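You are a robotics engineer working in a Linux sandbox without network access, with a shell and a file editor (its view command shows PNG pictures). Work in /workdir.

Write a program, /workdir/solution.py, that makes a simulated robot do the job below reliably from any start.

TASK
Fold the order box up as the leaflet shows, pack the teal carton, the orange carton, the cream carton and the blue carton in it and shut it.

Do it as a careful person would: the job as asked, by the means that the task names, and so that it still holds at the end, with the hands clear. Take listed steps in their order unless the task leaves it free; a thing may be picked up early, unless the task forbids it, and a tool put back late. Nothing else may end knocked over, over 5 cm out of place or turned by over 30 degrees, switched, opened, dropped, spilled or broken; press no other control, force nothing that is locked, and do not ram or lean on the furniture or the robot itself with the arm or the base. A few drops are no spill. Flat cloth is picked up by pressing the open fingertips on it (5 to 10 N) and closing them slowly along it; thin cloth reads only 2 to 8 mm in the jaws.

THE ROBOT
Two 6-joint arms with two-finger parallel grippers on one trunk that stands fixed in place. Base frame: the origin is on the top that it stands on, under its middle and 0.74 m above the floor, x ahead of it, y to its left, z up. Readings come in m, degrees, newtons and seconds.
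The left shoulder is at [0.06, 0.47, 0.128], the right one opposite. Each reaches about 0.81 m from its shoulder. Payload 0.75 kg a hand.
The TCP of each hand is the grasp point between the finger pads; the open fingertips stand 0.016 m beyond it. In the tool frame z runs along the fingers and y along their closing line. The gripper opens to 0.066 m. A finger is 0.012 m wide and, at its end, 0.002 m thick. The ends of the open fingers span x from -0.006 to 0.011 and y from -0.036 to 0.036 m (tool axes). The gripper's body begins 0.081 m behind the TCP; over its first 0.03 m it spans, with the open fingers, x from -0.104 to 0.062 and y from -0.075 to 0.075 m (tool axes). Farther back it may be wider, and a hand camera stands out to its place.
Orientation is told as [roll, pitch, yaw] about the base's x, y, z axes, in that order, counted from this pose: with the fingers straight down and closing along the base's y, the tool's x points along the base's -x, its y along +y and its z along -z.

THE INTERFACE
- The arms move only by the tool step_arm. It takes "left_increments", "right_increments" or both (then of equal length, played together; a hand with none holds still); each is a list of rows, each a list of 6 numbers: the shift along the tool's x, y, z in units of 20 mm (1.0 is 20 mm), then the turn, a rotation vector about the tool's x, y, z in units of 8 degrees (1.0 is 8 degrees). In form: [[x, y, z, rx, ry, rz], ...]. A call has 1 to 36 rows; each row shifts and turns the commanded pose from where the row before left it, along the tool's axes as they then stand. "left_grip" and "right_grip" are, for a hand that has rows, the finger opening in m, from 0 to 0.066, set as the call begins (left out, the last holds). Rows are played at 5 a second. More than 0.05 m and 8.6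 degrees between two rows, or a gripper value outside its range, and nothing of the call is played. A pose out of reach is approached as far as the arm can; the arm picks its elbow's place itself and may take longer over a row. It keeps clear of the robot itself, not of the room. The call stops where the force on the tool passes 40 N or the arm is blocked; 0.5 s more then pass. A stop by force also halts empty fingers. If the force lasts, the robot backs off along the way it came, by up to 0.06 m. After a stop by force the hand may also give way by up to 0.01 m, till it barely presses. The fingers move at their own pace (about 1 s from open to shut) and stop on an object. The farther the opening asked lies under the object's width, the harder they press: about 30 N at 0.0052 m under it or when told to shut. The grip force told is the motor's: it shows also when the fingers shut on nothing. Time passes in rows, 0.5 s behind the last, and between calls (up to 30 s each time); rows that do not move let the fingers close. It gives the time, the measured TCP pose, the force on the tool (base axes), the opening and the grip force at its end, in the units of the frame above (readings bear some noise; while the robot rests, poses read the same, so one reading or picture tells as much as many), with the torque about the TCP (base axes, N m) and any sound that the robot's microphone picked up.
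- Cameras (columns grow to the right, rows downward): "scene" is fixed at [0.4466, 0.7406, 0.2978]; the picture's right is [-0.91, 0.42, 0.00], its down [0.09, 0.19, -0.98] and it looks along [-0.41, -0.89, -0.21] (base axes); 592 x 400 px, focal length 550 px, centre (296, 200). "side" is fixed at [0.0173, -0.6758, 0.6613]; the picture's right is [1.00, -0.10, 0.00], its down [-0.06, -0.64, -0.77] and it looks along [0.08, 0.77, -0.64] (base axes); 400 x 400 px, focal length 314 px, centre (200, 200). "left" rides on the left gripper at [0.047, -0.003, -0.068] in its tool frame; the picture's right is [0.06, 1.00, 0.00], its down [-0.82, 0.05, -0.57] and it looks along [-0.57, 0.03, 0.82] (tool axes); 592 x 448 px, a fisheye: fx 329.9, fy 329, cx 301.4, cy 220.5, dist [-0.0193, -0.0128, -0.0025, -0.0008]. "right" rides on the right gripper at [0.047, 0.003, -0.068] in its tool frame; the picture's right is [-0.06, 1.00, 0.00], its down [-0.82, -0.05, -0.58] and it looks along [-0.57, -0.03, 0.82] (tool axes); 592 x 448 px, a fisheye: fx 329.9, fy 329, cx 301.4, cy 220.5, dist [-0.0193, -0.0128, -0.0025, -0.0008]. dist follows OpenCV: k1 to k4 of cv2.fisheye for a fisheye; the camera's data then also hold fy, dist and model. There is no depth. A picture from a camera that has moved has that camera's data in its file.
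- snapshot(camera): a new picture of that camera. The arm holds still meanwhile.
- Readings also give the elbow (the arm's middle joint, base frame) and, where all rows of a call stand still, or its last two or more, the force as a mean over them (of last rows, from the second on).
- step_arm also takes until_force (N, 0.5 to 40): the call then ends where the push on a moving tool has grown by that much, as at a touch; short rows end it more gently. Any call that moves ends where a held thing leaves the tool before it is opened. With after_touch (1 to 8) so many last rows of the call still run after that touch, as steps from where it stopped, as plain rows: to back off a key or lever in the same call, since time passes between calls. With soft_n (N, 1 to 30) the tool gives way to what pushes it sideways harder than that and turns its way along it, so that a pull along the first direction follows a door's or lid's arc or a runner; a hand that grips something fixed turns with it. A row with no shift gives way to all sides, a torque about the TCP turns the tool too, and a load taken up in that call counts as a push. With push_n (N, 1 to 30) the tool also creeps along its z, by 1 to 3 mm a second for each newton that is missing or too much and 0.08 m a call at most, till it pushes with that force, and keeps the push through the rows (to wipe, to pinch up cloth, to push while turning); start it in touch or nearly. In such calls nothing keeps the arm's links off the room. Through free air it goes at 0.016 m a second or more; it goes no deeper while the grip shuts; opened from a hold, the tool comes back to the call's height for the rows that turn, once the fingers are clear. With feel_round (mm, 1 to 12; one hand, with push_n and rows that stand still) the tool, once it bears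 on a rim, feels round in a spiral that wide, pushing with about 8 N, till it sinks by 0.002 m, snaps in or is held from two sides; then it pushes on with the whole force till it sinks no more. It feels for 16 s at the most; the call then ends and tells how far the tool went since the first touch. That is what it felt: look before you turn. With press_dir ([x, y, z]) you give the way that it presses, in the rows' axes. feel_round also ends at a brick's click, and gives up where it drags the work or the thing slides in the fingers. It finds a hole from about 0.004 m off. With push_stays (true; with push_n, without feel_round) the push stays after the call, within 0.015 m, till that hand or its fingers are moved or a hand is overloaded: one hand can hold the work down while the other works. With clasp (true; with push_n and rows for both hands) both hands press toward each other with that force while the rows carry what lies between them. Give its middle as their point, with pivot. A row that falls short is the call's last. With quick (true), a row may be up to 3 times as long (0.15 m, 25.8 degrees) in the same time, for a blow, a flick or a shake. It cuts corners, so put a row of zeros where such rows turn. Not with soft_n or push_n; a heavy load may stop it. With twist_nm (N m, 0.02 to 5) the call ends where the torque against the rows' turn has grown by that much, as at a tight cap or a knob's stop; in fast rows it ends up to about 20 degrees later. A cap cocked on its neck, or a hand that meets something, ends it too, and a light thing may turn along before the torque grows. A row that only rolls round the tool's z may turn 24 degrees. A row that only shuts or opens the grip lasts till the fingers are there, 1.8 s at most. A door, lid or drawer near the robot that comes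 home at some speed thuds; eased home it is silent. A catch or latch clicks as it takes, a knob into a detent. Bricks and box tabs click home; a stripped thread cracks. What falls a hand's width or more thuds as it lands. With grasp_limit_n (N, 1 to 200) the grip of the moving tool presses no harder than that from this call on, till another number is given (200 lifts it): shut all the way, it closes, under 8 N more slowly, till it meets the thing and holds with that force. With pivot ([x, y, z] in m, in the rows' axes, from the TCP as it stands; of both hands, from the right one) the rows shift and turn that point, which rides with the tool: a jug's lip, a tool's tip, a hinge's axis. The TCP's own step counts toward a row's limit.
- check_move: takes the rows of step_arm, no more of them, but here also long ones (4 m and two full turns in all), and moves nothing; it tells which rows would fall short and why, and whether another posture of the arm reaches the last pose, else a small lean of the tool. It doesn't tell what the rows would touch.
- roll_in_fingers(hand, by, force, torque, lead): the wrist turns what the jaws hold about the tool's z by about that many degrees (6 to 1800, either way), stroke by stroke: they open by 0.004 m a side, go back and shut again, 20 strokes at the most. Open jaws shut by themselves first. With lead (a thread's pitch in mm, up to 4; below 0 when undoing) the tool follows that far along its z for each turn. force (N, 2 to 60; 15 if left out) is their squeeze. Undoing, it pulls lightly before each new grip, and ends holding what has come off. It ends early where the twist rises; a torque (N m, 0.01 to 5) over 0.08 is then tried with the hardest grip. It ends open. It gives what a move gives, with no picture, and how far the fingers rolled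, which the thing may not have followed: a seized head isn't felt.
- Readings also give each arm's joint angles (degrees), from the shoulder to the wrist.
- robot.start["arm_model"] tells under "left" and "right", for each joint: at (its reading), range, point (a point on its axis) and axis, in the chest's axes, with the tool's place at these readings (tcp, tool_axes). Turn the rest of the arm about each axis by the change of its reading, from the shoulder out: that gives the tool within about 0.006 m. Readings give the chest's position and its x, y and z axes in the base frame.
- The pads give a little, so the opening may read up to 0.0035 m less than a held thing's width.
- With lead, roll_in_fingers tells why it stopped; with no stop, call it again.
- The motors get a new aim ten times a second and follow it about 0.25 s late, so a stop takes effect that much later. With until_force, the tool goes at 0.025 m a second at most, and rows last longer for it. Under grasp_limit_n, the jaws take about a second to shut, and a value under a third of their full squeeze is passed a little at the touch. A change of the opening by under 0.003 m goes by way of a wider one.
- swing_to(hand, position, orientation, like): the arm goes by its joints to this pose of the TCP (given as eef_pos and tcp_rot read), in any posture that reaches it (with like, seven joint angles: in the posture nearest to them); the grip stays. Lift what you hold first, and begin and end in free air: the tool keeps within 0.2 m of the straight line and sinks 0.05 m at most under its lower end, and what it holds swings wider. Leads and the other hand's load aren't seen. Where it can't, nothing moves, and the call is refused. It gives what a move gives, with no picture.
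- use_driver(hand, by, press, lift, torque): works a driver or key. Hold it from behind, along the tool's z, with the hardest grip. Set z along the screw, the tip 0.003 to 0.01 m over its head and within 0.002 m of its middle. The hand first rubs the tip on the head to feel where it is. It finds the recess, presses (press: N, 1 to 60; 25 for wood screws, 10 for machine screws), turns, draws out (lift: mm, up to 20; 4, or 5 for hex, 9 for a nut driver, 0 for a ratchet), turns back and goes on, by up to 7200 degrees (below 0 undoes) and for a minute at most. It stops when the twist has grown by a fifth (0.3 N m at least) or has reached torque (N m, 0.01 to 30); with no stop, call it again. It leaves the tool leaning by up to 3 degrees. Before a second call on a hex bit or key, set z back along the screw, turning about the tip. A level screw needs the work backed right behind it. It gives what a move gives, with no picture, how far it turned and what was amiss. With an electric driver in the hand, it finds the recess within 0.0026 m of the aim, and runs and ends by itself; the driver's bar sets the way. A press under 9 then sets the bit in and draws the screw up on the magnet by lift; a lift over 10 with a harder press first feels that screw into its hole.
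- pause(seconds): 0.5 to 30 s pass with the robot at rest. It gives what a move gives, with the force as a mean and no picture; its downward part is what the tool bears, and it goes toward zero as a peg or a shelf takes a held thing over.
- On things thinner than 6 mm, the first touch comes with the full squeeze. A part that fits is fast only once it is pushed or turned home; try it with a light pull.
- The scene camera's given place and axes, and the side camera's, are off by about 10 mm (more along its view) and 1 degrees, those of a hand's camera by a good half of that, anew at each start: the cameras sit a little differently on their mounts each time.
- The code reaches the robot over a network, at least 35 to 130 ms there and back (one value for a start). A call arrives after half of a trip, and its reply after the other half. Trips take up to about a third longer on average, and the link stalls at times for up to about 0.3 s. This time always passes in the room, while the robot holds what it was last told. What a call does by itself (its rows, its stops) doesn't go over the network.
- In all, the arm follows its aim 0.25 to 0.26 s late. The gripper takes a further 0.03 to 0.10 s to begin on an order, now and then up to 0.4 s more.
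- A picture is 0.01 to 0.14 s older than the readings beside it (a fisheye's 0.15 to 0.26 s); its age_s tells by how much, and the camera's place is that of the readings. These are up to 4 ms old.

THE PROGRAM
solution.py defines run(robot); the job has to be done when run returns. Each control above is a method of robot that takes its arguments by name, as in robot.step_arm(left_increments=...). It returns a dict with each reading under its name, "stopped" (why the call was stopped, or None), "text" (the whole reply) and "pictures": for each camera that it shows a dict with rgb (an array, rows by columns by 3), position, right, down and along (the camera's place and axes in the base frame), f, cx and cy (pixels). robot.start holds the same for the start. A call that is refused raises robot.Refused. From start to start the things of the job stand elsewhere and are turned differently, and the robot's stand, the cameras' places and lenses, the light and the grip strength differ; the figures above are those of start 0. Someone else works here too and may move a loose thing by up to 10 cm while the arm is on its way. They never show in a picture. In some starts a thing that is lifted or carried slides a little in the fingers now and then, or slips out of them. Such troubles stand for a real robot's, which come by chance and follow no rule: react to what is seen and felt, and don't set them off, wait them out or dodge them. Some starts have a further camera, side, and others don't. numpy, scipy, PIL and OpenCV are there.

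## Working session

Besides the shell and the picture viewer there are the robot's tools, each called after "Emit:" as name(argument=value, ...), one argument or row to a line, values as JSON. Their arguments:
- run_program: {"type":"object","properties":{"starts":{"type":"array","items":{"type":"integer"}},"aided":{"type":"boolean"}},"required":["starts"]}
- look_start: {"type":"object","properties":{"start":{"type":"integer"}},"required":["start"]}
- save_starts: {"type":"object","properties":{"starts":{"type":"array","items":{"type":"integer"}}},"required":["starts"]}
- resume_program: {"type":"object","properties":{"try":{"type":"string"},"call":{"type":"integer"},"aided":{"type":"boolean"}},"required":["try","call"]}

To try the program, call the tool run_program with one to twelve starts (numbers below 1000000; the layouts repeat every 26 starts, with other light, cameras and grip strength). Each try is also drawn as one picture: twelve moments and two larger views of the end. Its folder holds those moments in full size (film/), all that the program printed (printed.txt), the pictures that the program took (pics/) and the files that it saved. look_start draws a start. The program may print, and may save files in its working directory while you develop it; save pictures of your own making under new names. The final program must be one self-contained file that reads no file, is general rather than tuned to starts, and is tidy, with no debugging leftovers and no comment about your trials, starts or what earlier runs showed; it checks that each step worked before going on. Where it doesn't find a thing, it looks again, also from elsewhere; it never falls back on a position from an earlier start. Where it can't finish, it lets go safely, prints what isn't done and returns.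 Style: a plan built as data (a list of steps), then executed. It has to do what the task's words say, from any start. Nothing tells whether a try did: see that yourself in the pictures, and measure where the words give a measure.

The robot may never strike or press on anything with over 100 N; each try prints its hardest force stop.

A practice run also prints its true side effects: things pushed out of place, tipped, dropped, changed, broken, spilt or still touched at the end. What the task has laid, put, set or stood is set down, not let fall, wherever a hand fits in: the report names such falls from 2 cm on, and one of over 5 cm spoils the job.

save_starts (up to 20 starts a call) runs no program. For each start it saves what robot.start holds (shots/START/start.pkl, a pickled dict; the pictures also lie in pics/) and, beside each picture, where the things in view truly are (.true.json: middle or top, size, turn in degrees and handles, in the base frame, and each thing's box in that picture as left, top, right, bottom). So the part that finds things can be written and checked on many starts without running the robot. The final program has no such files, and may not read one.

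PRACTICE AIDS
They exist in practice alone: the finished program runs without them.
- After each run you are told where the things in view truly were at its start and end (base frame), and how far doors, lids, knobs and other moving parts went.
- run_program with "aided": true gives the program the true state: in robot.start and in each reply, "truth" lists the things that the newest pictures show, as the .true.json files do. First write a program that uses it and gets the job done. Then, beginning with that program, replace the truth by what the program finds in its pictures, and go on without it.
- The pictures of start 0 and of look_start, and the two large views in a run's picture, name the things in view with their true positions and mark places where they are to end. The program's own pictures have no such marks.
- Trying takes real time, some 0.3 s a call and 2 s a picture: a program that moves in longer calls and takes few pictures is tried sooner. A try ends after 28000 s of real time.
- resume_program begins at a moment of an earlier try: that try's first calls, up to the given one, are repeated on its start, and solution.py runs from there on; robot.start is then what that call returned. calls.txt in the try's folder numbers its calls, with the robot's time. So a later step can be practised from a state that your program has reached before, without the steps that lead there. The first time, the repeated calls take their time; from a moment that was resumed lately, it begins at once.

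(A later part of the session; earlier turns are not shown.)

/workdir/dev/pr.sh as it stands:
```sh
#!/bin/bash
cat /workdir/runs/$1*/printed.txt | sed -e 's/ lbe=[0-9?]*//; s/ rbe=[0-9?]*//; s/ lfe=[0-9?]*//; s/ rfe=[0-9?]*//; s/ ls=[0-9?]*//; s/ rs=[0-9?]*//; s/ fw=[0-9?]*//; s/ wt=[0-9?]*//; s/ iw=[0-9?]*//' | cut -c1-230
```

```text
   use room 4 r c6 [-70 -68  25] z[ 0.7  0.  -0.7] x[-0.7  0.  -0.7] q5 18
shut the lid: the right arm finds no free way
## 545 t=853 cpu=162 shut the lid box [0.392, -0.177, 0.002] 18.0 t0 lbe=88? ls=90? llw=95 rlw=88 lfe=90 rbe=87? rs=90 fw=90 wt=76 iw=103 bw=54? rfe=90 l=53 lf=-7
STATE 545
GAVE UP it does not work
## 553 t=864 cpu=162 END box [0.392, -0.177, 0.002] 18.0 t0 lbe=87 ls=90 llw=95 rlw=88? lfe=90 rbe=87? rs=90? fw=90 wt=76 iw=103 bw=54? rfe=90 l=53? lf=-7

start 7: the program ran to its end; ended at 1244 s after 810 calls; force stops 4, the hardest at 44 N; side effects: none; picture: runs/056_start7/film.png
truly, at the start (base frame, m): order box middle [0.135, 0.042, 0.002], turned -90.0 degrees; teal carton middle [0.071, -0.202, 0.014], turned -93.0 degrees; order box inside top [0.136, 0.042, 0.003], turned -90.0 degrees; orange carton middle [0.062, -0.281, 0.013], turned -99.0 degrees; cream carton middle [0.163, -0.212, 0.013], turned -99.0 degrees; blue carton middle [0.154, -0.292, 0.014], turned -93.0 degrees; picking tray middle [0.114, -0.247, 0.006], turned -96.0 degrees; order box leaflet middle [0.588, 0.142, 0.133], turned -80.0 degrees; order box left lid wing middle [0.325, 0.151, 0.002], turned to 0.0 degrees (shut 90.0, open 0.0); order box left back ear middle [0.231, 0.162, 0.002], turned to 0.0 degrees (shut 90.0, open 0.0); order box right lid wing middle [0.323, -0.07, 0.002], turned to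 0.0 degrees (shut 90.0, open 0.0)
truly, at the end (base frame, m): order box middle [0.336, -0.116, 0.002], turned 39.0 degrees; teal carton middle [0.321, -0.171, 0.013], turned -50.0 degrees; order box inside top [0.335, -0.115, 0.003], turned 39.0 degrees; orange carton middle [0.381, -0.12, 0.012], turned -53.0 degrees; cream carton middle [0.344, -0.077, 0.012], turned 126.0 degrees; blue carton middle [0.282, -0.131, 0.013], turned 130.0 degrees; order box left front ear middle [0.327, -0.212, 0.026], turned to 89.6 degrees (shut 90.0, open 0.0); order box left side middle [0.261, -0.177, 0.026], turned to 89.2 degrees (shut 90.0, open 0.0); order box wall top middle [0.38, -0.169, 0.05], turned to 74.9 degrees (shut 90.0, open 0.0); order box left lid wing middle [0.22, -0.121, 0.103], turned to 86.0 degrees (shut 90.0, open 0.0); picking tray middle [0.109, -0.259, 0.006], turned -102.0 degrees; order box front wall middle [0.382, -0.172, 0.026], turned to 89.6 degrees (shut 90.0, open 0.0); order box inner wall middle [0.377, -0.166, 0.028], turned to 103.9 degrees (shut 90.0, open 0.0); order box lid flap middle [0.298, -0.069, 0.184], turned to 27.1 degrees (shut 90.0, open 0.0); order box left back ear middle [0.239, -0.107, 0.026], turned to 88.9 degrees (shut 90.0, open 0.0); order box right front ear middle [0.432, -0.127, 0.026], turned to 89.6 degrees (shut 90.0, open 0.0)
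truly, parts that move: order box left lid wing turns from 90 (shut) to 0 (open) degrees: 0 at the start, -0.5 to 156.5 on the way, 86 at the end; order box left back ear turns from 90 (shut) to 0 (open) degrees: 0 at the start, -62.9 to 158.3 on the way, 88.9 at the end; order box right lid wing turns from 90 (shut) to 0 (open) degrees: 0 at the start, 0 to 164.4 on the way, 97.8 at the end; order box left side turns from 90 (shut) to 0 (open) degrees: 0 at the start, 0 to 155.9 on the way, 89.2 at the end; order box left front ear turns from 90 (shut) to 0 (open) degrees: -0 at the start, -63 to 159.4 on the way, 89.6 at the end; order box right back ear turns from 90 (shut) to 0 (open) degrees: 0 at the start, -62.6 to 158.8 on the way, 94.2 at the end; order box right side turns from 90 (shut) to 0 (open) degrees: 0 at the start, 0 to 155.8 on the way, 89.7 at the end; order box back wall turns from 90 (shut) to 0 (open) degrees: -0 at the start, -1.1 to 90.6 on the way, 66.6 at the end
30 1
   use room 20 r c0 [  0 -68  25] z[ 0.  0. -1.] x[-1.  0. -0.] q5 61
   !! the robot refuses: it found no way there; nothing moved
   shift [ 327. -104.] 33 -> [ 320. -100.] 30 1
   use room 20 r c0 [  0 -68  25] z[ 0.  0. -1.] x[-1.  0. -0.] q5 61
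   shift [324. -96.] 35 -> [ 320. -100.] 30 1
   use room 20 r c0 [  0 -68  25] z[ 0.  0. -1.] x[-1.  0. -0.] q5 61
   shift [322. -98.] 34 -> [ 320. -100.] 30 1
   use room 20 r c0 [  0 -68  25] z[ 0.  0. -1.] x[-1.  0. -0.] q5 61
   shift [322. -97.] 32 -> [ 320. -100.] 30 1
   use room 20 r c0 [  0 -68  25] z[ 0.  0. -1.] x[-1.  0. -0.] q5 61
   use room 19 l c2 [  0 229  73] z[ 0.3 -0.7 -0.6] x[-0.9 -0.3 -0. ] q5 42 || r c3 [  0 -77  35] z[ 0.3  0.7 -0.7] x[-1.   0.2 -0.2] q5 43
781 push l at[ -1  77 147] e[-1.4  1.  -1.3] F[ 5 10 -2] w0.0 g0.1 | r at[  0 -75  36] e[0.2 1.8 1.2] F[0 0 4] w0.0 g19.3 box [0.319, -0.088, 0.002] 38.0 t0 llw=86 lbe=89? rlw=97 ls=89 lfe=90 rbe=89? rs=89? bw=66? l=51 rfe=90 lf=33 fw=90 wt=75 iw=104
782 push l at[-12  24 122] e[-11.8  -2.   38.2] F[ 5 26 24] w0.6 g2.3 | r at[  3 -93  34] e[  3.4 -16.3  -0.5] F[-2 -7  2] w0.0 g19.6 box [0.325, -0.108, 0.001] 43.0 t0 llw=86 lbe=89? rlw=97 ls=89? lfe=90 rbe=89? rs=89? bw=62 l=62 rfe=90 lf=33 fw=90 wt=75 iw=104
783 ready l at[-12  20 121] e[-11.6  -6.1  36.9] F[ 3 15 20] w1.7 g4.7 | r at[   0 -109   67] e[-0.   1.3  1.4] F[ 1 -1  5] w0.0 g19.5 box [0.326, -0.108, 0.001] 43.0 t0 llw=86 lbe=89? rlw=98 ls=89? lfe=90 rbe=89? rs=89? bw=65 l=61 rfe=90 lf=34 fw=90 wt=75 iw=104
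  !! 784 ['stopped in row 5 (left hand): the force on the tool passed its limit at 40 N (the readings are from after the stop); the commanded pose is now the measured one']
shut the lid: a move was cut short: stopped in row 5 (left hand): the force on the tool passed its limit at 40 N (the readings are from after the stop); the commanded pose is now the measured one
## 791 t=1225 cpu=160 shut the lid box [0.329, -0.113, 0.002] 42.0 t0 llw=86 lbe=99 rlw=98 ls=89? lfe=90? rbe=96 rs=89? bw=66 l=59 rfe=90? lf=27 fw=90 wt=75 iw=104
   shift [ 327. -118.] 41 -> [300. -80.] 40 2
shut the lid: there is no room for the hands
## 797 t=1229 cpu=160 shut the lid box [0.333, -0.114, 0.002] 41.0 t0 llw=86 lbe=98 rlw=98 ls=89? lfe=90? rbe=96 rs=89? bw=67 l=59 rfe=90? lf=27 fw=90 wt=75 iw=104
STATE 797
GAVE UP it does not work
## 806 t=1244 cpu=160 END box [0.336, -0.116, 0.002] 39.0 t0 llw=86 lbe=89 rlw=98? ls=89 lfe=90 rbe=94? rs=90? bw=67? l=51? rfe=90 lf=27 fw=90 wt=75 iw=104

start 18: the program ran to its end; ended at 849 s after 571 calls; force stops 0; side effects: none; picture: runs/056_start18/film.png
truly, at the start (base frame, m): order box middle [0.106, 0.151, 0.002], turned -87.0 degrees; teal carton middle [0.083, -0.141, 0.014], turned -97.0 degrees; order box inside top [0.108, 0.151, 0.003], turned -87.0 degrees; orange carton middle [0.07, -0.219, 0.013], turned -103.0 degrees; cream carton middle [0.175, -0.156, 0.013], turned -103.0 degrees; blue carton middle [0.162, -0.235, 0.014], turned -97.0 degrees; order box right lid wing middle [0.301, 0.052, 0.002], turned to 0.0 degrees (shut 90.0, open 0.0); order box lid flap middle [0.378, 0.166, 0.002], turned to 0.0 degrees (shut 90.0, open 0.0); order box right back ear middle [0.208, 0.036, 0.002], turned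 to 0.0 degrees (shut 90.0, open 0.0); order box lid middle [0.292, 0.162, 0.002], turned to -0.0 degrees (shut 90.0, open 0.0); order box back wall middle [0.202, 0.156, 0.002], turned to -0.0 degrees (shut 90.0, open 0.0); order box leaflet middle [0.606, 0.111, 0.133], turned -107.0 degrees; order box right side middle [0.113, 0.031, 0.002], turned to 0.0 degrees (shut 90.0, open 0.0); order box left lid wing middle [0.289, 0.272, 0.002], turned to 0.0 degrees (shut 90.0, open 0.0); order box left back ear middle [0.194, 0.277, 0.002], turned to 0.0 degrees (shut 90.0, open 0.0); picking tray middle [0.124, -0.188, 0.006], turned -100.0 degrees
truly, at the end (base frame, m): order box middle [0.282, 0.024, 0.002], turned 1.0 degrees; teal carton middle [0.083, -0.141, 0.014], turned -97.0 degrees; order box inside top [0.282, 0.026, 0.003], turned 1.0 degrees; orange carton middle [0.07, -0.219, 0.013], turned -103.0 degrees; cream carton middle [0.175, -0.156, 0.013], turned -103.0 degrees; blue carton middle [0.162, -0.235, 0.014], turned -97.0 degrees; order box lid flap middle [0.275, 0.296, 0.016], turned to 0.6 degrees (shut 90.0, open 0.0); order box lid middle [0.277, 0.21, 0.01], turned to -0.9 degrees (shut 90.0, open 0.0); order box left lid wing middle [0.167, 0.21, 0.01], turned to 0.4 degrees (shut 90.0, open 0.0); order box right lid wing middle [0.387, 0.216, 0.01], turned to 0.5 degrees (shut 90.0, open 0.0); picking tray middle [0.124, -0.188, 0.006], turned -100.0 degrees; order box back wall middle [0.279, 0.12, 0.004], turned to 4.7 degrees (shut 90.0, open 0.0); order box wall top middle [0.284, -0.078, 0.043], turned to 18.2 degrees (shut 90.0, open 0.0); order box right back ear middle [0.352, 0.103, 0.027], turned to 71.9 degrees (shut 90.0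, open 0.0); order box left back ear middle [0.209, 0.093, 0.027], turned to 85.1 degrees (shut 90.0, open 0.0); order box inner wall middle [0.284, -0.06, 0.06], turned to 72.9 degrees (shut 90.0, open 0.0)
truly, parts that move: order box right lid wing turns from 90 (shut) to 0 (open) degrees: 0 at the start, 0 to 0.7 on the way, 0.5 at the end; order box lid flap turns from 90 (shut) to 0 (open) degrees: 0 at the start, 0 to 1 on the way, 0.6 at the end; order box right back ear turns from 90 (shut) to 0 (open) degrees: 0 at the start, -44.5 to 157.2 on the way, 71.9 at the end; order box lid turns from 90 (shut) to 0 (open) degrees: -0 at the start, -1.1 to 1.5 on the way, -0.9 at the end; order box back wall turns from 90 (shut) to 0 (open) degrees: -0 at the start, -2 to 20.8 on the way, 4.7 at the end; order box right side turns from 90 (shut) to 0 (open) degrees: 0 at the start, 0 to 150.7 on the way, 87.1 at the end; order box left lid wing turns from 90 (shut) to 0 (open) degrees: 0 at the start, 0 to 0.6 on the way, 0.4 at the end; order box left back ear turns from 90 (shut) to 0 (open) degrees: 0 at the start, -56.2 to 154.6 on the way, 85.1 at the end
rfe=94
541 roll (0.045, 40, 0.047) r at[ 28 -53  60] e[-1.7  3.5  0.3] F[ -5 -10   1] w47.5 g0.7 box [0.282, 0.024, 0.001] 1.0 t0 rbe=72 l=-1? bw=5 rs=82 lbe=85 ls=76 lfe=92 fw=90 wt=4 iw=58 rfe=90
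542 roll (0.036, 24, 0.047) r at[ 30 -50  50] e[0.3 3.5 4.9] F[ -5 -11   5] w47.1 g0.1 box [0.282, 0.024, 0.001] 1.0 t0 rbe=72 l=-1? bw=5 rs=82 lbe=85 ls=77 lfe=93 fw=91 wt=6 iw=78 rfe=96
543 roll (0.029, 13, 0.041) r at[ 31 -51  47] e[ 0.6  4.2 13.4] F[ -7 -16  14] w41.0 g0.1 box [0.282, 0.024, 0.001] 1.0 t0 rbe=72 l=-1? bw=5 rs=82 lbe=85 ls=79 lfe=94 fw=91 wt=9 iw=87 rfe=96
544 roll (0.025, 6, 0.032) r at[ 31 -54  38] e[ 1.4  5.5 11.8] F[ -4 -10  11] w34.6 g5.9 box [0.282, 0.024, 0.001] 1.0 t0 rbe=72 l=-1? bw=5 rs=82 lbe=85 ls=82 lfe=91 fw=91 wt=11 iw=106 rfe=91
545 roll (0.02, 2, 0.022) r at[ 31 -55  36] e[ 1.5  8.6 16. ] F[-4 -9 14] w31.2 g19.0 box [0.282, 0.024, 0.001] 1.0 t0 rbe=72 l=-1? bw=5 rs=83 lbe=85 ls=82 lfe=90 fw=90 wt=14 iw=111 rfe=90
546 roll (0.016, 0, 0.013) r at[ 32 -57  35] e[ 1.6 11.6 18.8] F[-3 -5 16] w28.1 g20.5 box [0.282, 0.024, 0.001] 1.0 t0 rbe=72 l=-1? bw=5 rs=84 lbe=85 ls=84 lfe=90 fw=90 wt=15 iw=115 rfe=90
547 home l at[-35  41   2] e[ 0.4  1.1 -0.6] F[ 0 -1 21] w0.0 g17.8 | r at[ 32 -59  34] e[ 1.6  9.4 17.9] F[-3 -6 17] w23.9 g17.2 box [0.282, 0.024, 0.001] 1.0 t0 rbe=72 l=-1? bw=5 rs=84 lbe=85 ls=84 lfe=90 fw=90 wt=19 iw=118 rfe=90
548 wiggle -12 l at[-35  41   2] e[ 0.4  1.2 -0.6] F[ 0 -1 21] w0.0 g17.2 | r at[ 32 -61  33] e[ 1.6  7.6 17.3] F[ 0 -2 17] w20.1 g18.2 box [0.282, 0.024, 0.001] 1.0 t0 rbe=72 l=-1? bw=5 rs=86 lbe=85 ls=86 lfe=90 fw=90 wt=23 iw=121 rfe=90
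549 wiggle 8 l at[-35  41   2] e[ 0.4  1.2 -0.6] F[-1 -1 21] w0.0 g16.6 | r at[ 32 -62  31] e[ 1.9  6.  14.6] F[-5 -8  3] w16.3 g14.9 box [0.282, 0.024, 0.001] 1.0 t0 rbe=72 l=-1? bw=5 rs=87 lbe=85 ls=87 lfe=90 fw=90 wt=31 iw=125 rfe=90
550 wiggle -16 l at[-35  41   2] e[ 0.4  1.2 -0.6] F[ 1 -1 22] w0.0 g17.4 | r at[ 32 -64  28] e[ 1.9  4.  12.3] F[-3 -7 13] w12.9 g21.9 box [0.282, 0.024, 0.001] 1.0 t0 rbe=72 l=-1? bw=5 rs=87 lbe=85 ls=87 lfe=90 fw=90 wt=41 iw=125 rfe=90
roll the inner wall into its slots: the inner wall does not come up to the ears
## 558 t=829 cpu=126 roll the inner wall into its slots box [0.282, 0.024, 0.002] 1.0 t0 rbe=72 l=-1? bw=5 rs=87 lbe=85 ls=87 lfe=88 fw=52 wt=18 iw=73 rfe=88
STATE 558
GAVE UP it does not work
## 571 t=849 cpu=127 END box [0.282, 0.024, 0.002] 1.0 t0 rbe=72 l=-1 bw=5 rs=87? lbe=85 ls=87? lfe=88? fw=52? wt=18 iw=73 rfe=88?
```

```bash
cd /workdir; for s in 0 1 2 3 4 6 7 18; do echo "== $s"; grep -v '^   shift\|^   use\|^STATE\|^   over\|^[0-9]\|^   carton\|^   *\[\|misses\|  off\|  room' runs/056_start$s/printed.txt | sed -e 's/ box \[.*//' -e 's/cpu=[0-9]* //' -e 's/(the readings.*//' -e 's/the commanded pose.*//' -e 's/^prise.*/prise/' | grep -v '^   ->\|^total' | awk '{printf "%s; ", $0} END {print ""}' | sed -e 's/## //g; s/ the / /g; s/ t=[0-9]*//g' | cut -c1-2300; done
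```

```text
== 0
34 survey; prise; 77 fold left side up; prise; 103 fold right side up; 120 turn right front ear in; 138 turn right back ear in; 167 turn left back ear in; 185 turn left front ear in; prise; 227 bend front wall up;   !! 251 ['stopped in row 1 (right hand): held thing left tool; ;   !! 254 ['stopped in row 3 (right hand): held thing left tool; ; 274 roll inner wall into its slots;   !! 301 ['stopped in row 2 (right hand): held thing left tool; ; roll inner wall into its slots: inner wall does not come up to ears; 314 roll inner wall into its slots; roll inner wall into its slots: box is not where it was; 325 roll inner wall into its slots;   !! 352 ['stopped in row 2 (right hand): held thing left tool; ;   !! 353 ['stopped in row 1 (right hand): held thing left tool; ;   !! 365 ['heard: click, click']; 369 roll inner wall into its slots; 402 crease back wall; 425 fold flap up; 445 fold left wing up; 467 fold right wing up; 494 raise lid; 511 pack teal carton; 528 pack orange carton; 547 pack cream carton; 567 pack blue carton; 597 shut lid;   !! 606 ['stopped in row 10 (right hand): force on tool passed its limit at 40 N ; shut lid: a move was cut short: stopped in row 10 (right hand): force on tool passed its limit at 40 N ; 612 shut lid;   !! 633 ['stopped in row 10 (right hand): force on tool passed its limit at 41 N ; shut lid: a move was cut short: stopped in row 10 (right hand): force on tool passed its limit at 41 N ; 639 shut lid; shut lid: box is not where it was; 701 shut lid; shut lid: right arm finds no free way; 722 shut lid; shut lid: right arm finds no free way; 729 shut lid; GAVE UP it does not work; 739 END; 
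== 1
34 survey; prise; 59 fold left side up; prise; 93 fold right side up; 110 turn right front ear in; 128 turn right back ear in; 157 turn left back ear in; 175 turn left front ear in; prise; 217 bend front wall up; roll inner wall into its slots: inner wall does not come up to ears; 259 roll inner wall into its slots;   !! 275 ['stopped in row 2 (right hand): held thing left tool; ;   !! 287 ['heard: click, click']; 293 roll inner wall into its slots; 326 crease back wall; 349 fold flap up; 369 fold left wing up; 391 fold right wing up; 418 raise lid; 435 pack teal carton; 452 pack orange carton; 471 pack cream carton; 491 pack blue carton; 519 shut lid;   !! 528 ['stopped in row 10 (right hand): force on tool passed its limit at 45 N ; shut lid: a move was cut short: stopped in row 10 (right hand): force on tool passed its limit at 45 N ; 534 shut lid;   !! 554 ['stopped in row 10 (right hand): force on tool passed its limit at 43 N ; shut lid: a move was cut short: stopped in row 10 (right hand): force on tool passed its limit at 43 N ; 560 shut lid; shut lid: box is not where it was; 638 shut lid;   !! 661 ['stopped in row 8 (right hand): force on tool passed its limit at 46 N ; shut lid: a move was cut short: stopped in row 8 (right hand): force on tool passed its limit at 46 N ; 667 shut lid;   !! 691 ['stopped in row 9 (right hand): force on tool passed its limit at 46 N ; shut lid: a move was cut short: stopped in row 9 (right hand): force on tool passed its limit at 46 N ; 697 shut lid; GAVE UP it does not work; 706 END; 
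== 2
34 survey; prise; 59 fold left side up; prise; 95 fold right side up; 112 turn right front ear in; 141 turn right back ear in; 159 turn left back ear in; 176 turn left front ear in; prise; 204 bend front wall up; roll inner wall into its slots: inner wall does not come up to ears; 236 roll inner wall into its slots;   !! 248 ['stopped in row 1 (right hand): held thing left tool; ;   !! 251 ['stopped in row 3 (right hand): held thing left tool; ; roll inner wall into its slots: inner wall does not come up to ears; 268 roll inner wall into its slots;   !! 300 ['stopped in row 2 (right hand): held thing left tool; ; roll inner wall into its slots: inner wall does not come up to ears; 314 roll inner wall into its slots;   !! 343 ['stopped in row 2 (right hand): held thing left tool; ;   !! 356 ['heard: click, click']; 362 roll inner wall into its slots; 387 crease back wall; 420 fold flap up; 442 fold left wing up; 464 fold right wing up; 479 raise lid; 496 pack teal carton; 513 pack orange carton; 530 pack cream carton; 547 pack blue carton; 577 shut lid;   !! 586 ['stopped in row 10 (left hand): force on tool passed its limit at 40 N ; shut lid: a move was cut short: stopped in row 10 (left hand): force on tool passed its limit at 40 N ; 592 shut lid;   !! 600 ["right hand out of reach, approached as far as arm can: row 1 (row 1: arm can't take that pose from this posture; short by 0.0 m and 6.0 degrees)"]; shut lid: a move was cut short: out of reach; 607 shut lid; 643 shut lid; shut lid: right arm finds no free way; 650 shut lid; GAVE UP it does not work; 657 END; 
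== 3
34 survey; prise; 59 fold left side up; prise; 85 fold right side up; 112 turn right front ear in; 141 turn right back ear in; 159 turn left back ear in; 176 turn left front ear in; prise; 204 bend front wall up; 239 roll inner wall into its slots;   !! 264 ['stopped in row 1 (right hand): held thing left tool; ;   !! 266 ['stopped in row 3 (right hand): held thing left tool; ; roll inner wall into its slots: inner wall does not come up to ears; 283 roll inner wall into its slots;   !! 306 ['stopped in row 1 (right hand): held thing left tool; ;   !! 310 ['stopped in row 3 (right hand): held thing left tool; ; roll inner wall into its slots: inner wall does not come up to ears; 327 roll inner wall into its slots;   !! 355 ['stopped in row 2 (right hand): held thing left tool; ;   !! 368 ['heard: click, click']; 374 roll inner wall into its slots; 399 crease back wall; 432 fold flap up;    !! robot refuses: it found no way there; nothing moved; 456 fold left wing up; 477 fold right wing up; 492 raise lid; 509 pack teal carton; 526 pack orange carton; 543 pack cream carton; pack blue carton: blue carton is not where it was; 555 pack blue carton; 571 pack blue carton; 597 shut lid; 606 END; 
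== 4
34 survey; prise; 77 fold left side up;   !! 91 ['stopped in row 15 (left hand): force on tool passed its limit at 40 N ; fold right side up: a move was cut short: stopped in row 15 (left hand): force on tool passed its limit at 40 N ; 99 fold right side up; 117 fold right side up; 134 turn right front ear in; 152 turn right back ear in; 179 turn left back ear in; 206 turn left front ear in; prise; 234 bend front wall up; 278 roll inner wall into its slots; 313 roll inner wall into its slots;   !! 340 ['stopped in row 3 (right hand): held thing left tool; ; roll inner wall into its slots: inner wall does not come up to ears; 357 roll inner wall into its slots;   !! 383 ['stopped in row 1 (right hand): held thing left tool; ;   !! 384 ['stopped in row 3 (right hand): held thing left tool; ;   !! 390 ['stopped in row 1 (right hand): force on tool passed its limit at 47 N ; roll inner wall into its slots: a move was cut short: stopped in row 1 (right hand): force on tool passed its limit at 47 N ; 398 roll inner wall into its slots; roll inner wall into its slots: inner wall does not come up to ears; 437 roll inner wall into its slots; GAVE UP it does not work; 448 END; 
== 6
34 survey; prise; 59 fold left side up; prise; 93 fold right side up; 110 turn right front ear in; 128 turn right back ear in; 156 turn left back ear in; 173 turn left front ear in; prise; 201 bend front wall up;   !! 217 ['stopped in row 2 (right hand): held thing left tool; ; roll inner wall into its slots: inner wall does not come up to ears; 232 roll inner wall into its slots;   !! 259 ['heard: click, click']; 266 roll inner wall into its slots; 289 crease back wall; 321 fold flap up; 343 fold left wing up; 364 fold right wing up; 379 raise lid; 396 pack teal carton; 413 pack orange carton; 430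 pack cream carton; 447 pack blue carton; 475 shut lid; 499 shut lid; shut lid: there is no room for hands; 505 shut lid; 538 shut lid; shut lid: right arm finds no free way; 545 shut lid; GAVE UP it does not work; 553 END; 
== 7
34 survey;    !! robot refuses: it found no way there; nothing moved; prise; 61 fold left side up; prise; 97 fold right side up; 114 turn right front ear in;    !! robot refuses: it found no way there; nothing moved; 145 turn right back ear in; 165 turn left back ear in; 182 turn left front ear in; prise; 209 bend front wall up;   !! 220 ['stopped in row 1 (right hand): held thing left tool; ;   !! 222 ['stopped in row 1 (right hand): held thing left tool; ;   !! 224 ['stopped in row 3 (right hand): held thing left tool; ;   !! 230 ['stopped in row 1 (right hand): held thing left tool; ; 247 roll inner wall into its slots;   !! 269 ['stopped in row 1 (right hand): held thing left tool; ;   !! 271 ['stopped in row 1 (right hand): held thing left tool; ;   !! 275 ['stopped in row 2 (right hand): held thing left tool; ;   !! 282 ['stopped in row 3 (right hand): force on tool passed its limit at 44 N ; roll inner wall into its slots: a move was cut short: stopped in row 3 (right hand): force on tool passed its limit at 44 N ; 290 roll inner wall into its slots;   !! 328 ['heard: click, click']; 335 roll inner wall into its slots; 359 crease back wall; 381 fold flap up; 401 fold left wing up; 422 fold left wing up; 454 fold left wing up; 479 fold right wing up; 503 fold right wing up; 537 fold right wing up; 552 raise lid; 569 pack teal carton;    !! robot refuses: it found no way there; nothing moved; 587 pack orange carton; 604 pack cream carton; 621 pack blue carton; 651 shut lid;   !! 662 ['stopped in row 5 (left hand): force on tool passed its limit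 at 40 N ; shut lid: a move was cut short: stopped in row 5 (left hand): force on tool passed its limit at 40 N ; 669 shut lid;   !! 685 ['stopped in row 1 (left hand): force on tool passed its limit at 40 N ; shut lid: a move was cut short: stopped in row 1 (left hand): force on tool passed its limit at 40 N ; 692 shut lid; shut lid: box is not where it was; 712 shut lid;    !! robot refuses: it found no way there; nothing moved;   !! 784 ['stopped in row 5 (left hand): force on tool passed its limit at 40 N ; shut lid: a move was cut short: stopped in row 5 (left hand): force on tool passed its limit at 40 N ; 791 shut lid; shut lid: there is no room for hands; 797 shut lid; GAVE UP it does not work; 806 END; 
== 18
34 survey; fold left side up: there is no room for hands; 75 fold left side up; fold left side up: there is no room for hands; 80 fold left side up;   !! 91 ["right hand out of reach, approached as far as arm can: row 3 (row 3: arm would meet robot's body; short by 0.004 m and 0.0 degrees)"]; fold left side up: a move was cut short: out of reach;   !! 94 ["right hand out of reach, approached as far as arm can: row 1 (row 1: arm would meet robot's body; short by 0.015 m and 1.0 degrees)"]; 99 fold left side up; prise; 143 fold left side up; prise; 180 fold right side up; 207 turn right front ear in; 234 turn right back ear in; 252 turn left back ear in; 270 turn left front ear in; prise; 329 bend front wall up;   !! 352 ['stopped in row 1 (right hand): held thing left tool; ;   !! 354 ['stopped in row 4 (right hand): held thing left tool; ; roll inner wall into its slots: inner wall does not come up to ears; 369 roll inner wall into its slots;   !! 393 ['stopped in row 3 (right hand): held thing left tool; ; 415 roll inner wall into its slots;   !! 441 ['stopped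 in row 1 (right hand): held thing left tool; ;   !! 443 ['stopped in row 3 (right hand): held thing left tool; ; roll inner wall into its slots: inner wall does not come up to ears; 458 roll inner wall into its slots;   !! 495 ['stopped in row 3 (right hand): held thing left tool; ; 516 roll inner wall into its slots; roll inner wall into its slots: inner wall does not come up to ears; 558 roll inner wall into its slots; GAVE UP it does not work; 571 END; 
```

```bash
cd /workdir; cat > dev/roll.sh <<'EOF'
#!/bin/bash
grep -E '^[0-9]+ (fork|bent|lifted|under|up|roll|home|wiggle|landed|press|limit|open) |## .*(roll|bend)|heard' /workdir/runs/$1/printed.txt | python3 -c "
import sys,re
for l in sys.stdin:
    g=lambda k:(re.search(r' '+k+r'=(-?\d+)',l) or [0,'0'])[1]
    tag=' '.join(l.split()[:2]) if l[0]!='#' else l[:8]
    if 'heard' in l: print(l.strip());continue
    m=[x for x in re.findall(r'([lr]) at\[([^]]*)\] e\[([^]]*)\] F\[([^]]*)\] w(\S+) g(\S+)',l) if float(x[4])>.7]
    s=''
    if m: x=m[0];e=x[2].split();F=x[3].split();s=f'e{float(e[1]):.0f},{float(e[2]):.0f} F{F[1]},{F[2]} w{float(x[4]):.0f} g{float(x[5]):.0f}'
    r=re.search(r'roll \(\S+ (\d+)',l)
    print(tag+(r[1] if r else ''),s,'|',g('fw'),g('wt'),g('iw'),'| s',g('ls'),g('rs'),'e',g('lfe'),g('rfe'))
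"
EOF
chmod +x dev/roll.sh; for s in 0 1 6; do echo == $s; dev/roll.sh 056_start$s; done
```

```text
== 0
217 fork e6,1 F8,1 w2 g31 | 10 9 28 | s 88 90 e 88 87
219 bent e-3,-5 F-6,3 w2 g30 | 0 14 97 | s 88 90 e 88 87
221 lifted e4,-2 F-3,-12 w2 g30 | 68 3 40 | s 88 89 e 88 88
## 227 t  | 32 3 52 | s 88 89 e 88 87
248 under e-2,-1 F-8,-3 w66 g0 | 31 3 52 | s 88 89 e 88 87
249 up e-3,-1 F-11,3 w66 g1 | 55 3 51 | s 88 89 e 88 87
250 roll56 e-4,-1 F1,2 w58 g5 | 38 4 70 | s 88 89 e 88 87
252 roll56 e-5,1 F0,-1 w48 g5 | 19 6 86 | s 88 89 e 88 87
253 roll40 e-3,5 F-11,1 w48 g5 | 37 6 86 | s 88 89 e 88 87
255 roll24 e-1,7 F-3,1 w47 g1 | 47 4 56 | s 88 89 e 88 87
256 roll13 e-4,5 F-7,-1 w41 g1 | 52 4 56 | s 88 89 e 88 87
257 roll6 e-5,4 F-8,0 w32 g1 | 58 4 56 | s 88 89 e 88 87
258 roll2 e-6,6 F-7,-1 w22 g2 | 62 3 50 | s 88 89 e 88 88
259 roll0 e-4,4 F-2,4 w14 g6 | 71 2 40 | s 88 89 e 88 88
260 home e-2,3 F0,2 w6 g10 | 80 0 26 | s 86 89 e 88 89
265 landed e2,-0 F2,0 w3 g14 | 84 -1 20 | s 85 89 e 89 89
266 press e3,2 F2,8 w3 g14 | 85 -2 19 | s 85 89 e 89 89
267 limit e3,2 F4,11 w4 g9 | 85 -2 19 | s 85 89 e 89 89
268 limit e4,2 F4,10 w4 g7 | 85 -2 20 | s 85 89 e 89 89
269 press e3,2 F3,10 w4 g8 | 84 -1 20 | s 85 89 e 89 89
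270 open e-0,4 F0,-5 w54 g0 | 49 3 35 | s 85 89 e 89 87
## 274 t  | 42 2 46 | s 85 89 e 89 87
295 under e-1,1 F-5,-1 w66 g0 | 42 3 46 | s 85 89 e 89 87
296 up e-2,-1 F-9,3 w66 g1 | 72 0 44 | s 85 89 e 89 88
297 roll56 e-3,-1 F-4,2 w58 g9 | 76 -4 41 | s 85 89 e 89 88
298 roll56 e-0,3 F-1,8 w48 g4 | 86 -6 24 | s 85 89 e 89 89
299 roll40 e1,8 F-9,12 w48 g8 | 86 -4 38 | s 85 89 e 89 89
300 roll24 e-10,11 F-10,19 w48 g5 | 72 2 68 | s 85 89 e 89 88
302 roll13 e-3,2 F-4,-4 w42 g1 | 72 0 47 | s 85 89 e 89 88
303 roll6 e-2,5 F-6,-2 w32 g1 | 74 0 46 | s 85 89 e 89 88
304 roll2 e-4,6 F-5,0 w22 g1 | 74 -1 42 | s 85 89 e 89 88
305 roll0 e-4,6 F-3,4 w13 g1 | 76 -1 37 | s 85 89 e 89 88
306 home e-1,6 F-1,8 w2 g30 | 86 -4 20 | s 85 89 e 89 89
## 314 t  | 54 0 42 | s 85 89 e 89 87
## 325 t  | 38 0 44 | s 85 88 e 89 87
344 under e-1,-2 F-9,-3 w66 g0 | 39 0 44 | s 85 88 e 89 87
345 up e2,-2 F-4,2 w66 g0 | 90 0 44 | s 85 88 e 90 90
346 roll56 e4,0 F5,2 w57 g0 | 90 0 44 | s 85 88 e 90 90
347 roll56 e4,0 F6,3 w47 g0 | 89 0 44 | s 85 88 e 90 90
348 roll40 e5,-0 F-8,-1 w47 g1 | 90 3 60 | s 85 88 e 90 90
349 roll24 e3,-0 F-7,1 w47 g0 | 90 8 86 | s 85 88 e 90 90
350 roll13 e3,1 F-5,2 w41 g0 | 90 11 107 | s 85 88 e 90 90
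351 roll6 e3,1 F-2,2 w35 g1 | 90 10 126 | s 86 88 e 90 90
354 roll2 e3,5 F0,2 w22 g2 | 90 23 129 | s 87 88 e 90 90
355 roll0 e4,7 F3,11 w15 g14 | 90 37 127 | s 88 88 e 90 90
356 home e1,5 F0,5 w9 g22 | 91 53 124 | s 88 89 e 90 90
360 landed e0,4 F1,4 w8 g19 | 90 59 120 | s 88 89 e 90 90
361 press e-0,6 F2,15 w8 g19 | 90 63 116 | s 88 89 e 90 90
362 limit e-0,6 F1,13 w8 g19 | 90 68 112 | s 88 89 e 90 90
363 limit e-0,5 F0,12 w8 g20 | 90 71 109 | s 88 89 e 90 90
364 press e-0,5 F0,10 w9 g20 | 90 77 104 | s 89 89 e 90 90
!! 365 ['heard: click, click']
365 open e-0,3 F1,-7 w55 g0 | 90 85 95 | s 89 89 e 90 90
## 369 t  | 89 85 94 | s 89 89 e 90 90
== 1
207 fork e5,1 F8,2 w2 g33 | 10 18 20 | s 88 89 e 86 88
209 bent e-2,-4 F-6,3 w2 g33 | 0 22 90 | s 88 89 e 86 88
211 lifted e2,-3 F-2,-13 w2 g33 | 65 8 38 | s 88 89 e 87 88
## 217 t  | 30 8 48 | s 88 89 e 87 88
238 under e-1,-1 F-10,-4 w66 g0 | 30 8 48 | s 88 89 e 87 88
239 up e-4,-0 F-9,3 w66 g1 | 61 7 48 | s 88 89 e 87 88
240 roll56 e-5,-0 F2,1 w58 g7 | 42 9 69 | s 88 89 e 87 88
241 roll56 e-8,1 F-3,3 w49 g12 | 22 10 88 | s 88 89 e 87 88
242 roll40 e-7,0 F-15,0 w49 g11 | 41 11 88 | s 88 89 e 87 88
243 roll24 e-4,-0 F-11,0 w48 g6 | 60 13 88 | s 88 89 e 87 88
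244 roll13 e-4,0 F-8,0 w44 g20 | 63 8 103 | s 88 89 e 87 88
245 roll6 e-3,-0 F-8,0 w44 g31 | 64 10 107 | s 88 89 e 87 88
246 roll2 e0,2 F-3,5 w44 g31 | 65 13 108 | s 90 89 e 88 89
247 roll0 e3,5 F3,21 w44 g31 | 65 13 108 | s 90 89 e 88 88
248 home e3,5 F2,21 w44 g31 | 65 13 108 | s 90 89 e 88 88
249 wiggle e2,5 F2,20 w44 g30 | 65 13 108 | s 90 89 e 88 88
250 wiggle e2,5 F6,4 w44 g30 | 65 13 108 | s 90 89 e 88 88
251 wiggle e0,4 F0,15 w44 g31 | 65 13 108 | s 90 89 e 89 89
## 259 t  | 35 9 63 | s 89 89 e 87 88
268 under e-0,-1 F-8,-3 w66 g0 | 35 9 63 | s 89 90 e 87 88
269 up e1,-0 F-6,3 w66 g1 | 80 9 63 | s 89 90 e 89 89
270 roll56 e3,-0 F4,2 w57 g0 | 81 9 63 | s 89 90 e 89 89
271 roll56 e2,0 F5,2 w47 g1 | 80 9 63 | s 89 90 e 89 89
272 roll40 e4,-0 F-9,-2 w47 g1 | 87 10 69 | s 89 90 e 89 89
273 roll24 e2,0 F-7,-1 w47 g0 | 90 12 81 | s 89 90 e 90 90
274 roll13 e2,1 F-5,1 w41 g0 | 90 16 100 | s 89 90 e 90 90
276 roll6 e0,4 F-4,1 w31 g2 | 85 16 119 | s 89 90 e 89 89
277 roll2 e1,5 F-2,3 w23 g1 | 90 18 135 | s 89 90 e 90 90
278 roll0 e4,7 F5,15 w15 g11 | 91 33 131 | s 90 90 e 90 90
279 home e2,6 F2,8 w12 g24 | 91 44 128 | s 90 90 e 90 90
280 wiggle e-0,5 F0,3 w8 g28 | 91 55 123 | s 90 90 e 90 90
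285 landed e-0,5 F2,4 w8 g17 | 91 59 120 | s 90 91 e 90 90
286 press e-0,6 F-1,14 w8 g18 | 90 67 113 | s 90 91 e 90 90
!! 287 ['heard: click, click']
287 limit e-0,4 F0,9 w9 g11 | 90 80 101 | s 90 91 e 90 90
288 limit e-0,4 F-2,8 w9 g8 | 90 83 98 | s 90 91 e 90 90
289 open e-0,4 F2,-6 w55 g0 | 90 85 96 | s 90 91 e 90 90
## 293 t  | 89 84 96 | s 90 91 e 90 90
== 6
191 fork e4,2 F8,1 w2 g26 | 12 9 27 | s 88 91 e 88 86
193 bent e-3,-5 F-11,13 w2 g25 | 0 6 107 | s 88 91 e 88 86
195 lifted e1,-2 F-18,-5 w2 g25 | 66 2 43 | s 88 90 e 88 88
## 201 t  | 31 2 54 | s 88 90 e 88 87
210 under e-1,0 F-6,1 w66 g0 | 30 2 54 | s 88 90 e 88 87
211 up e-0,-1 F-4,4 w66 g0 | 86 2 54 | s 88 90 e 89 89
212 roll56 e3,1 F0,3 w57 g0 | 89 2 54 | s 88 90 e 90 90
213 roll56 e4,3 F0,5 w47 g0 | 90 2 54 | s 88 90 e 90 90
214 roll40 e4,5 F-10,2 w47 g0 | 90 2 56 | s 88 90 e 90 90
215 roll24 e4,5 F-10,1 w47 g0 | 90 6 82 | s 88 90 e 90 90
216 roll13 e4,5 F-9,2 w41 g0 | 90 9 103 | s 88 90 e 90 90
218 roll6 e2,8 F-6,-4 w32 g3 | 85 8 122 | s 88 90 e 89 89
219 roll2 e4,18 F-11,0 w23 g3 | 88 9 127 | s 88 90 e 89 90
220 roll0 e7,22 F-9,3 w16 g12 | 90 10 137 | s 89 90 e 90 90
221 home e6,21 F-10,3 w13 g25 | 90 16 137 | s 89 90 e 90 90
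222 wiggle e6,21 F6,10 w13 g25 | 90 18 136 | s 89 90 e 90 90
223 wiggle e6,22 F0,-2 w13 g25 | 90 18 137 | s 89 90 e 90 90
224 wiggle e6,22 F-3,8 w12 g25 | 90 20 136 | s 90 90 e 90 90
## 232 t  | 52 7 81 | s 90 90 e 89 87
241 under e-1,-2 F-5,2 w66 g0 | 52 7 81 | s 90 90 e 89 87
242 up e1,-3 F-2,4 w66 g0 | 90 7 80 | s 90 90 e 90 90
243 roll56 e4,-0 F1,4 w57 g0 | 90 7 80 | s 90 90 e 90 90
244 roll56 e4,1 F0,4 w47 g0 | 90 7 80 | s 90 90 e 90 90
245 roll40 e3,0 F-9,1 w47 g0 | 89 7 80 | s 90 90 e 90 90
246 roll24 e1,1 F-10,1 w47 g1 | 87 8 88 | s 90 90 e 89 89
247 roll13 e1,2 F-11,2 w42 g0 | 86 10 109 | s 90 90 e 89 89
248 roll6 e2,4 F-10,3 w32 g2 | 85 11 124 | s 90 90 e 89 89
249 roll2 e4,3 F-6,1 w23 g2 | 90 14 138 | s 90 90 e 90 90
250 roll0 e7,8 F-3,4 w18 g24 | 91 22 136 | s 90 90 e 90 90
251 home e5,7 F-7,5 w15 g18 | 91 31 132 | s 90 90 e 90 90
252 wiggle e4,6 F2,8 w13 g24 | 91 37 130 | s 90 90 e 90 90
253 wiggle e2,5 F3,-1 w9 g25 | 91 51 125 | s 90 91 e 90 90
258 landed e1,6 F-1,-2 w8 g13 | 91 58 121 | s 91 91 e 90 90
!! 259 ['heard: click, click']
259 press e2,5 F2,15 w9 g16 | 90 80 100 | s 91 91 e 90 90
260 limit e2,4 F3,14 w9 g11 | 90 84 97 | s 91 91 e 90 90
261 limit e2,-4 F7,8 w9 g6 | 90 85 95 | s 91 91 e 90 90
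262 open e-0,-3 F1,-6 w56 g0 | 90 86 95 | s 91 91 e 90 90
## 266 t  | 89 84 95 | s 91 91 e 90 90
```

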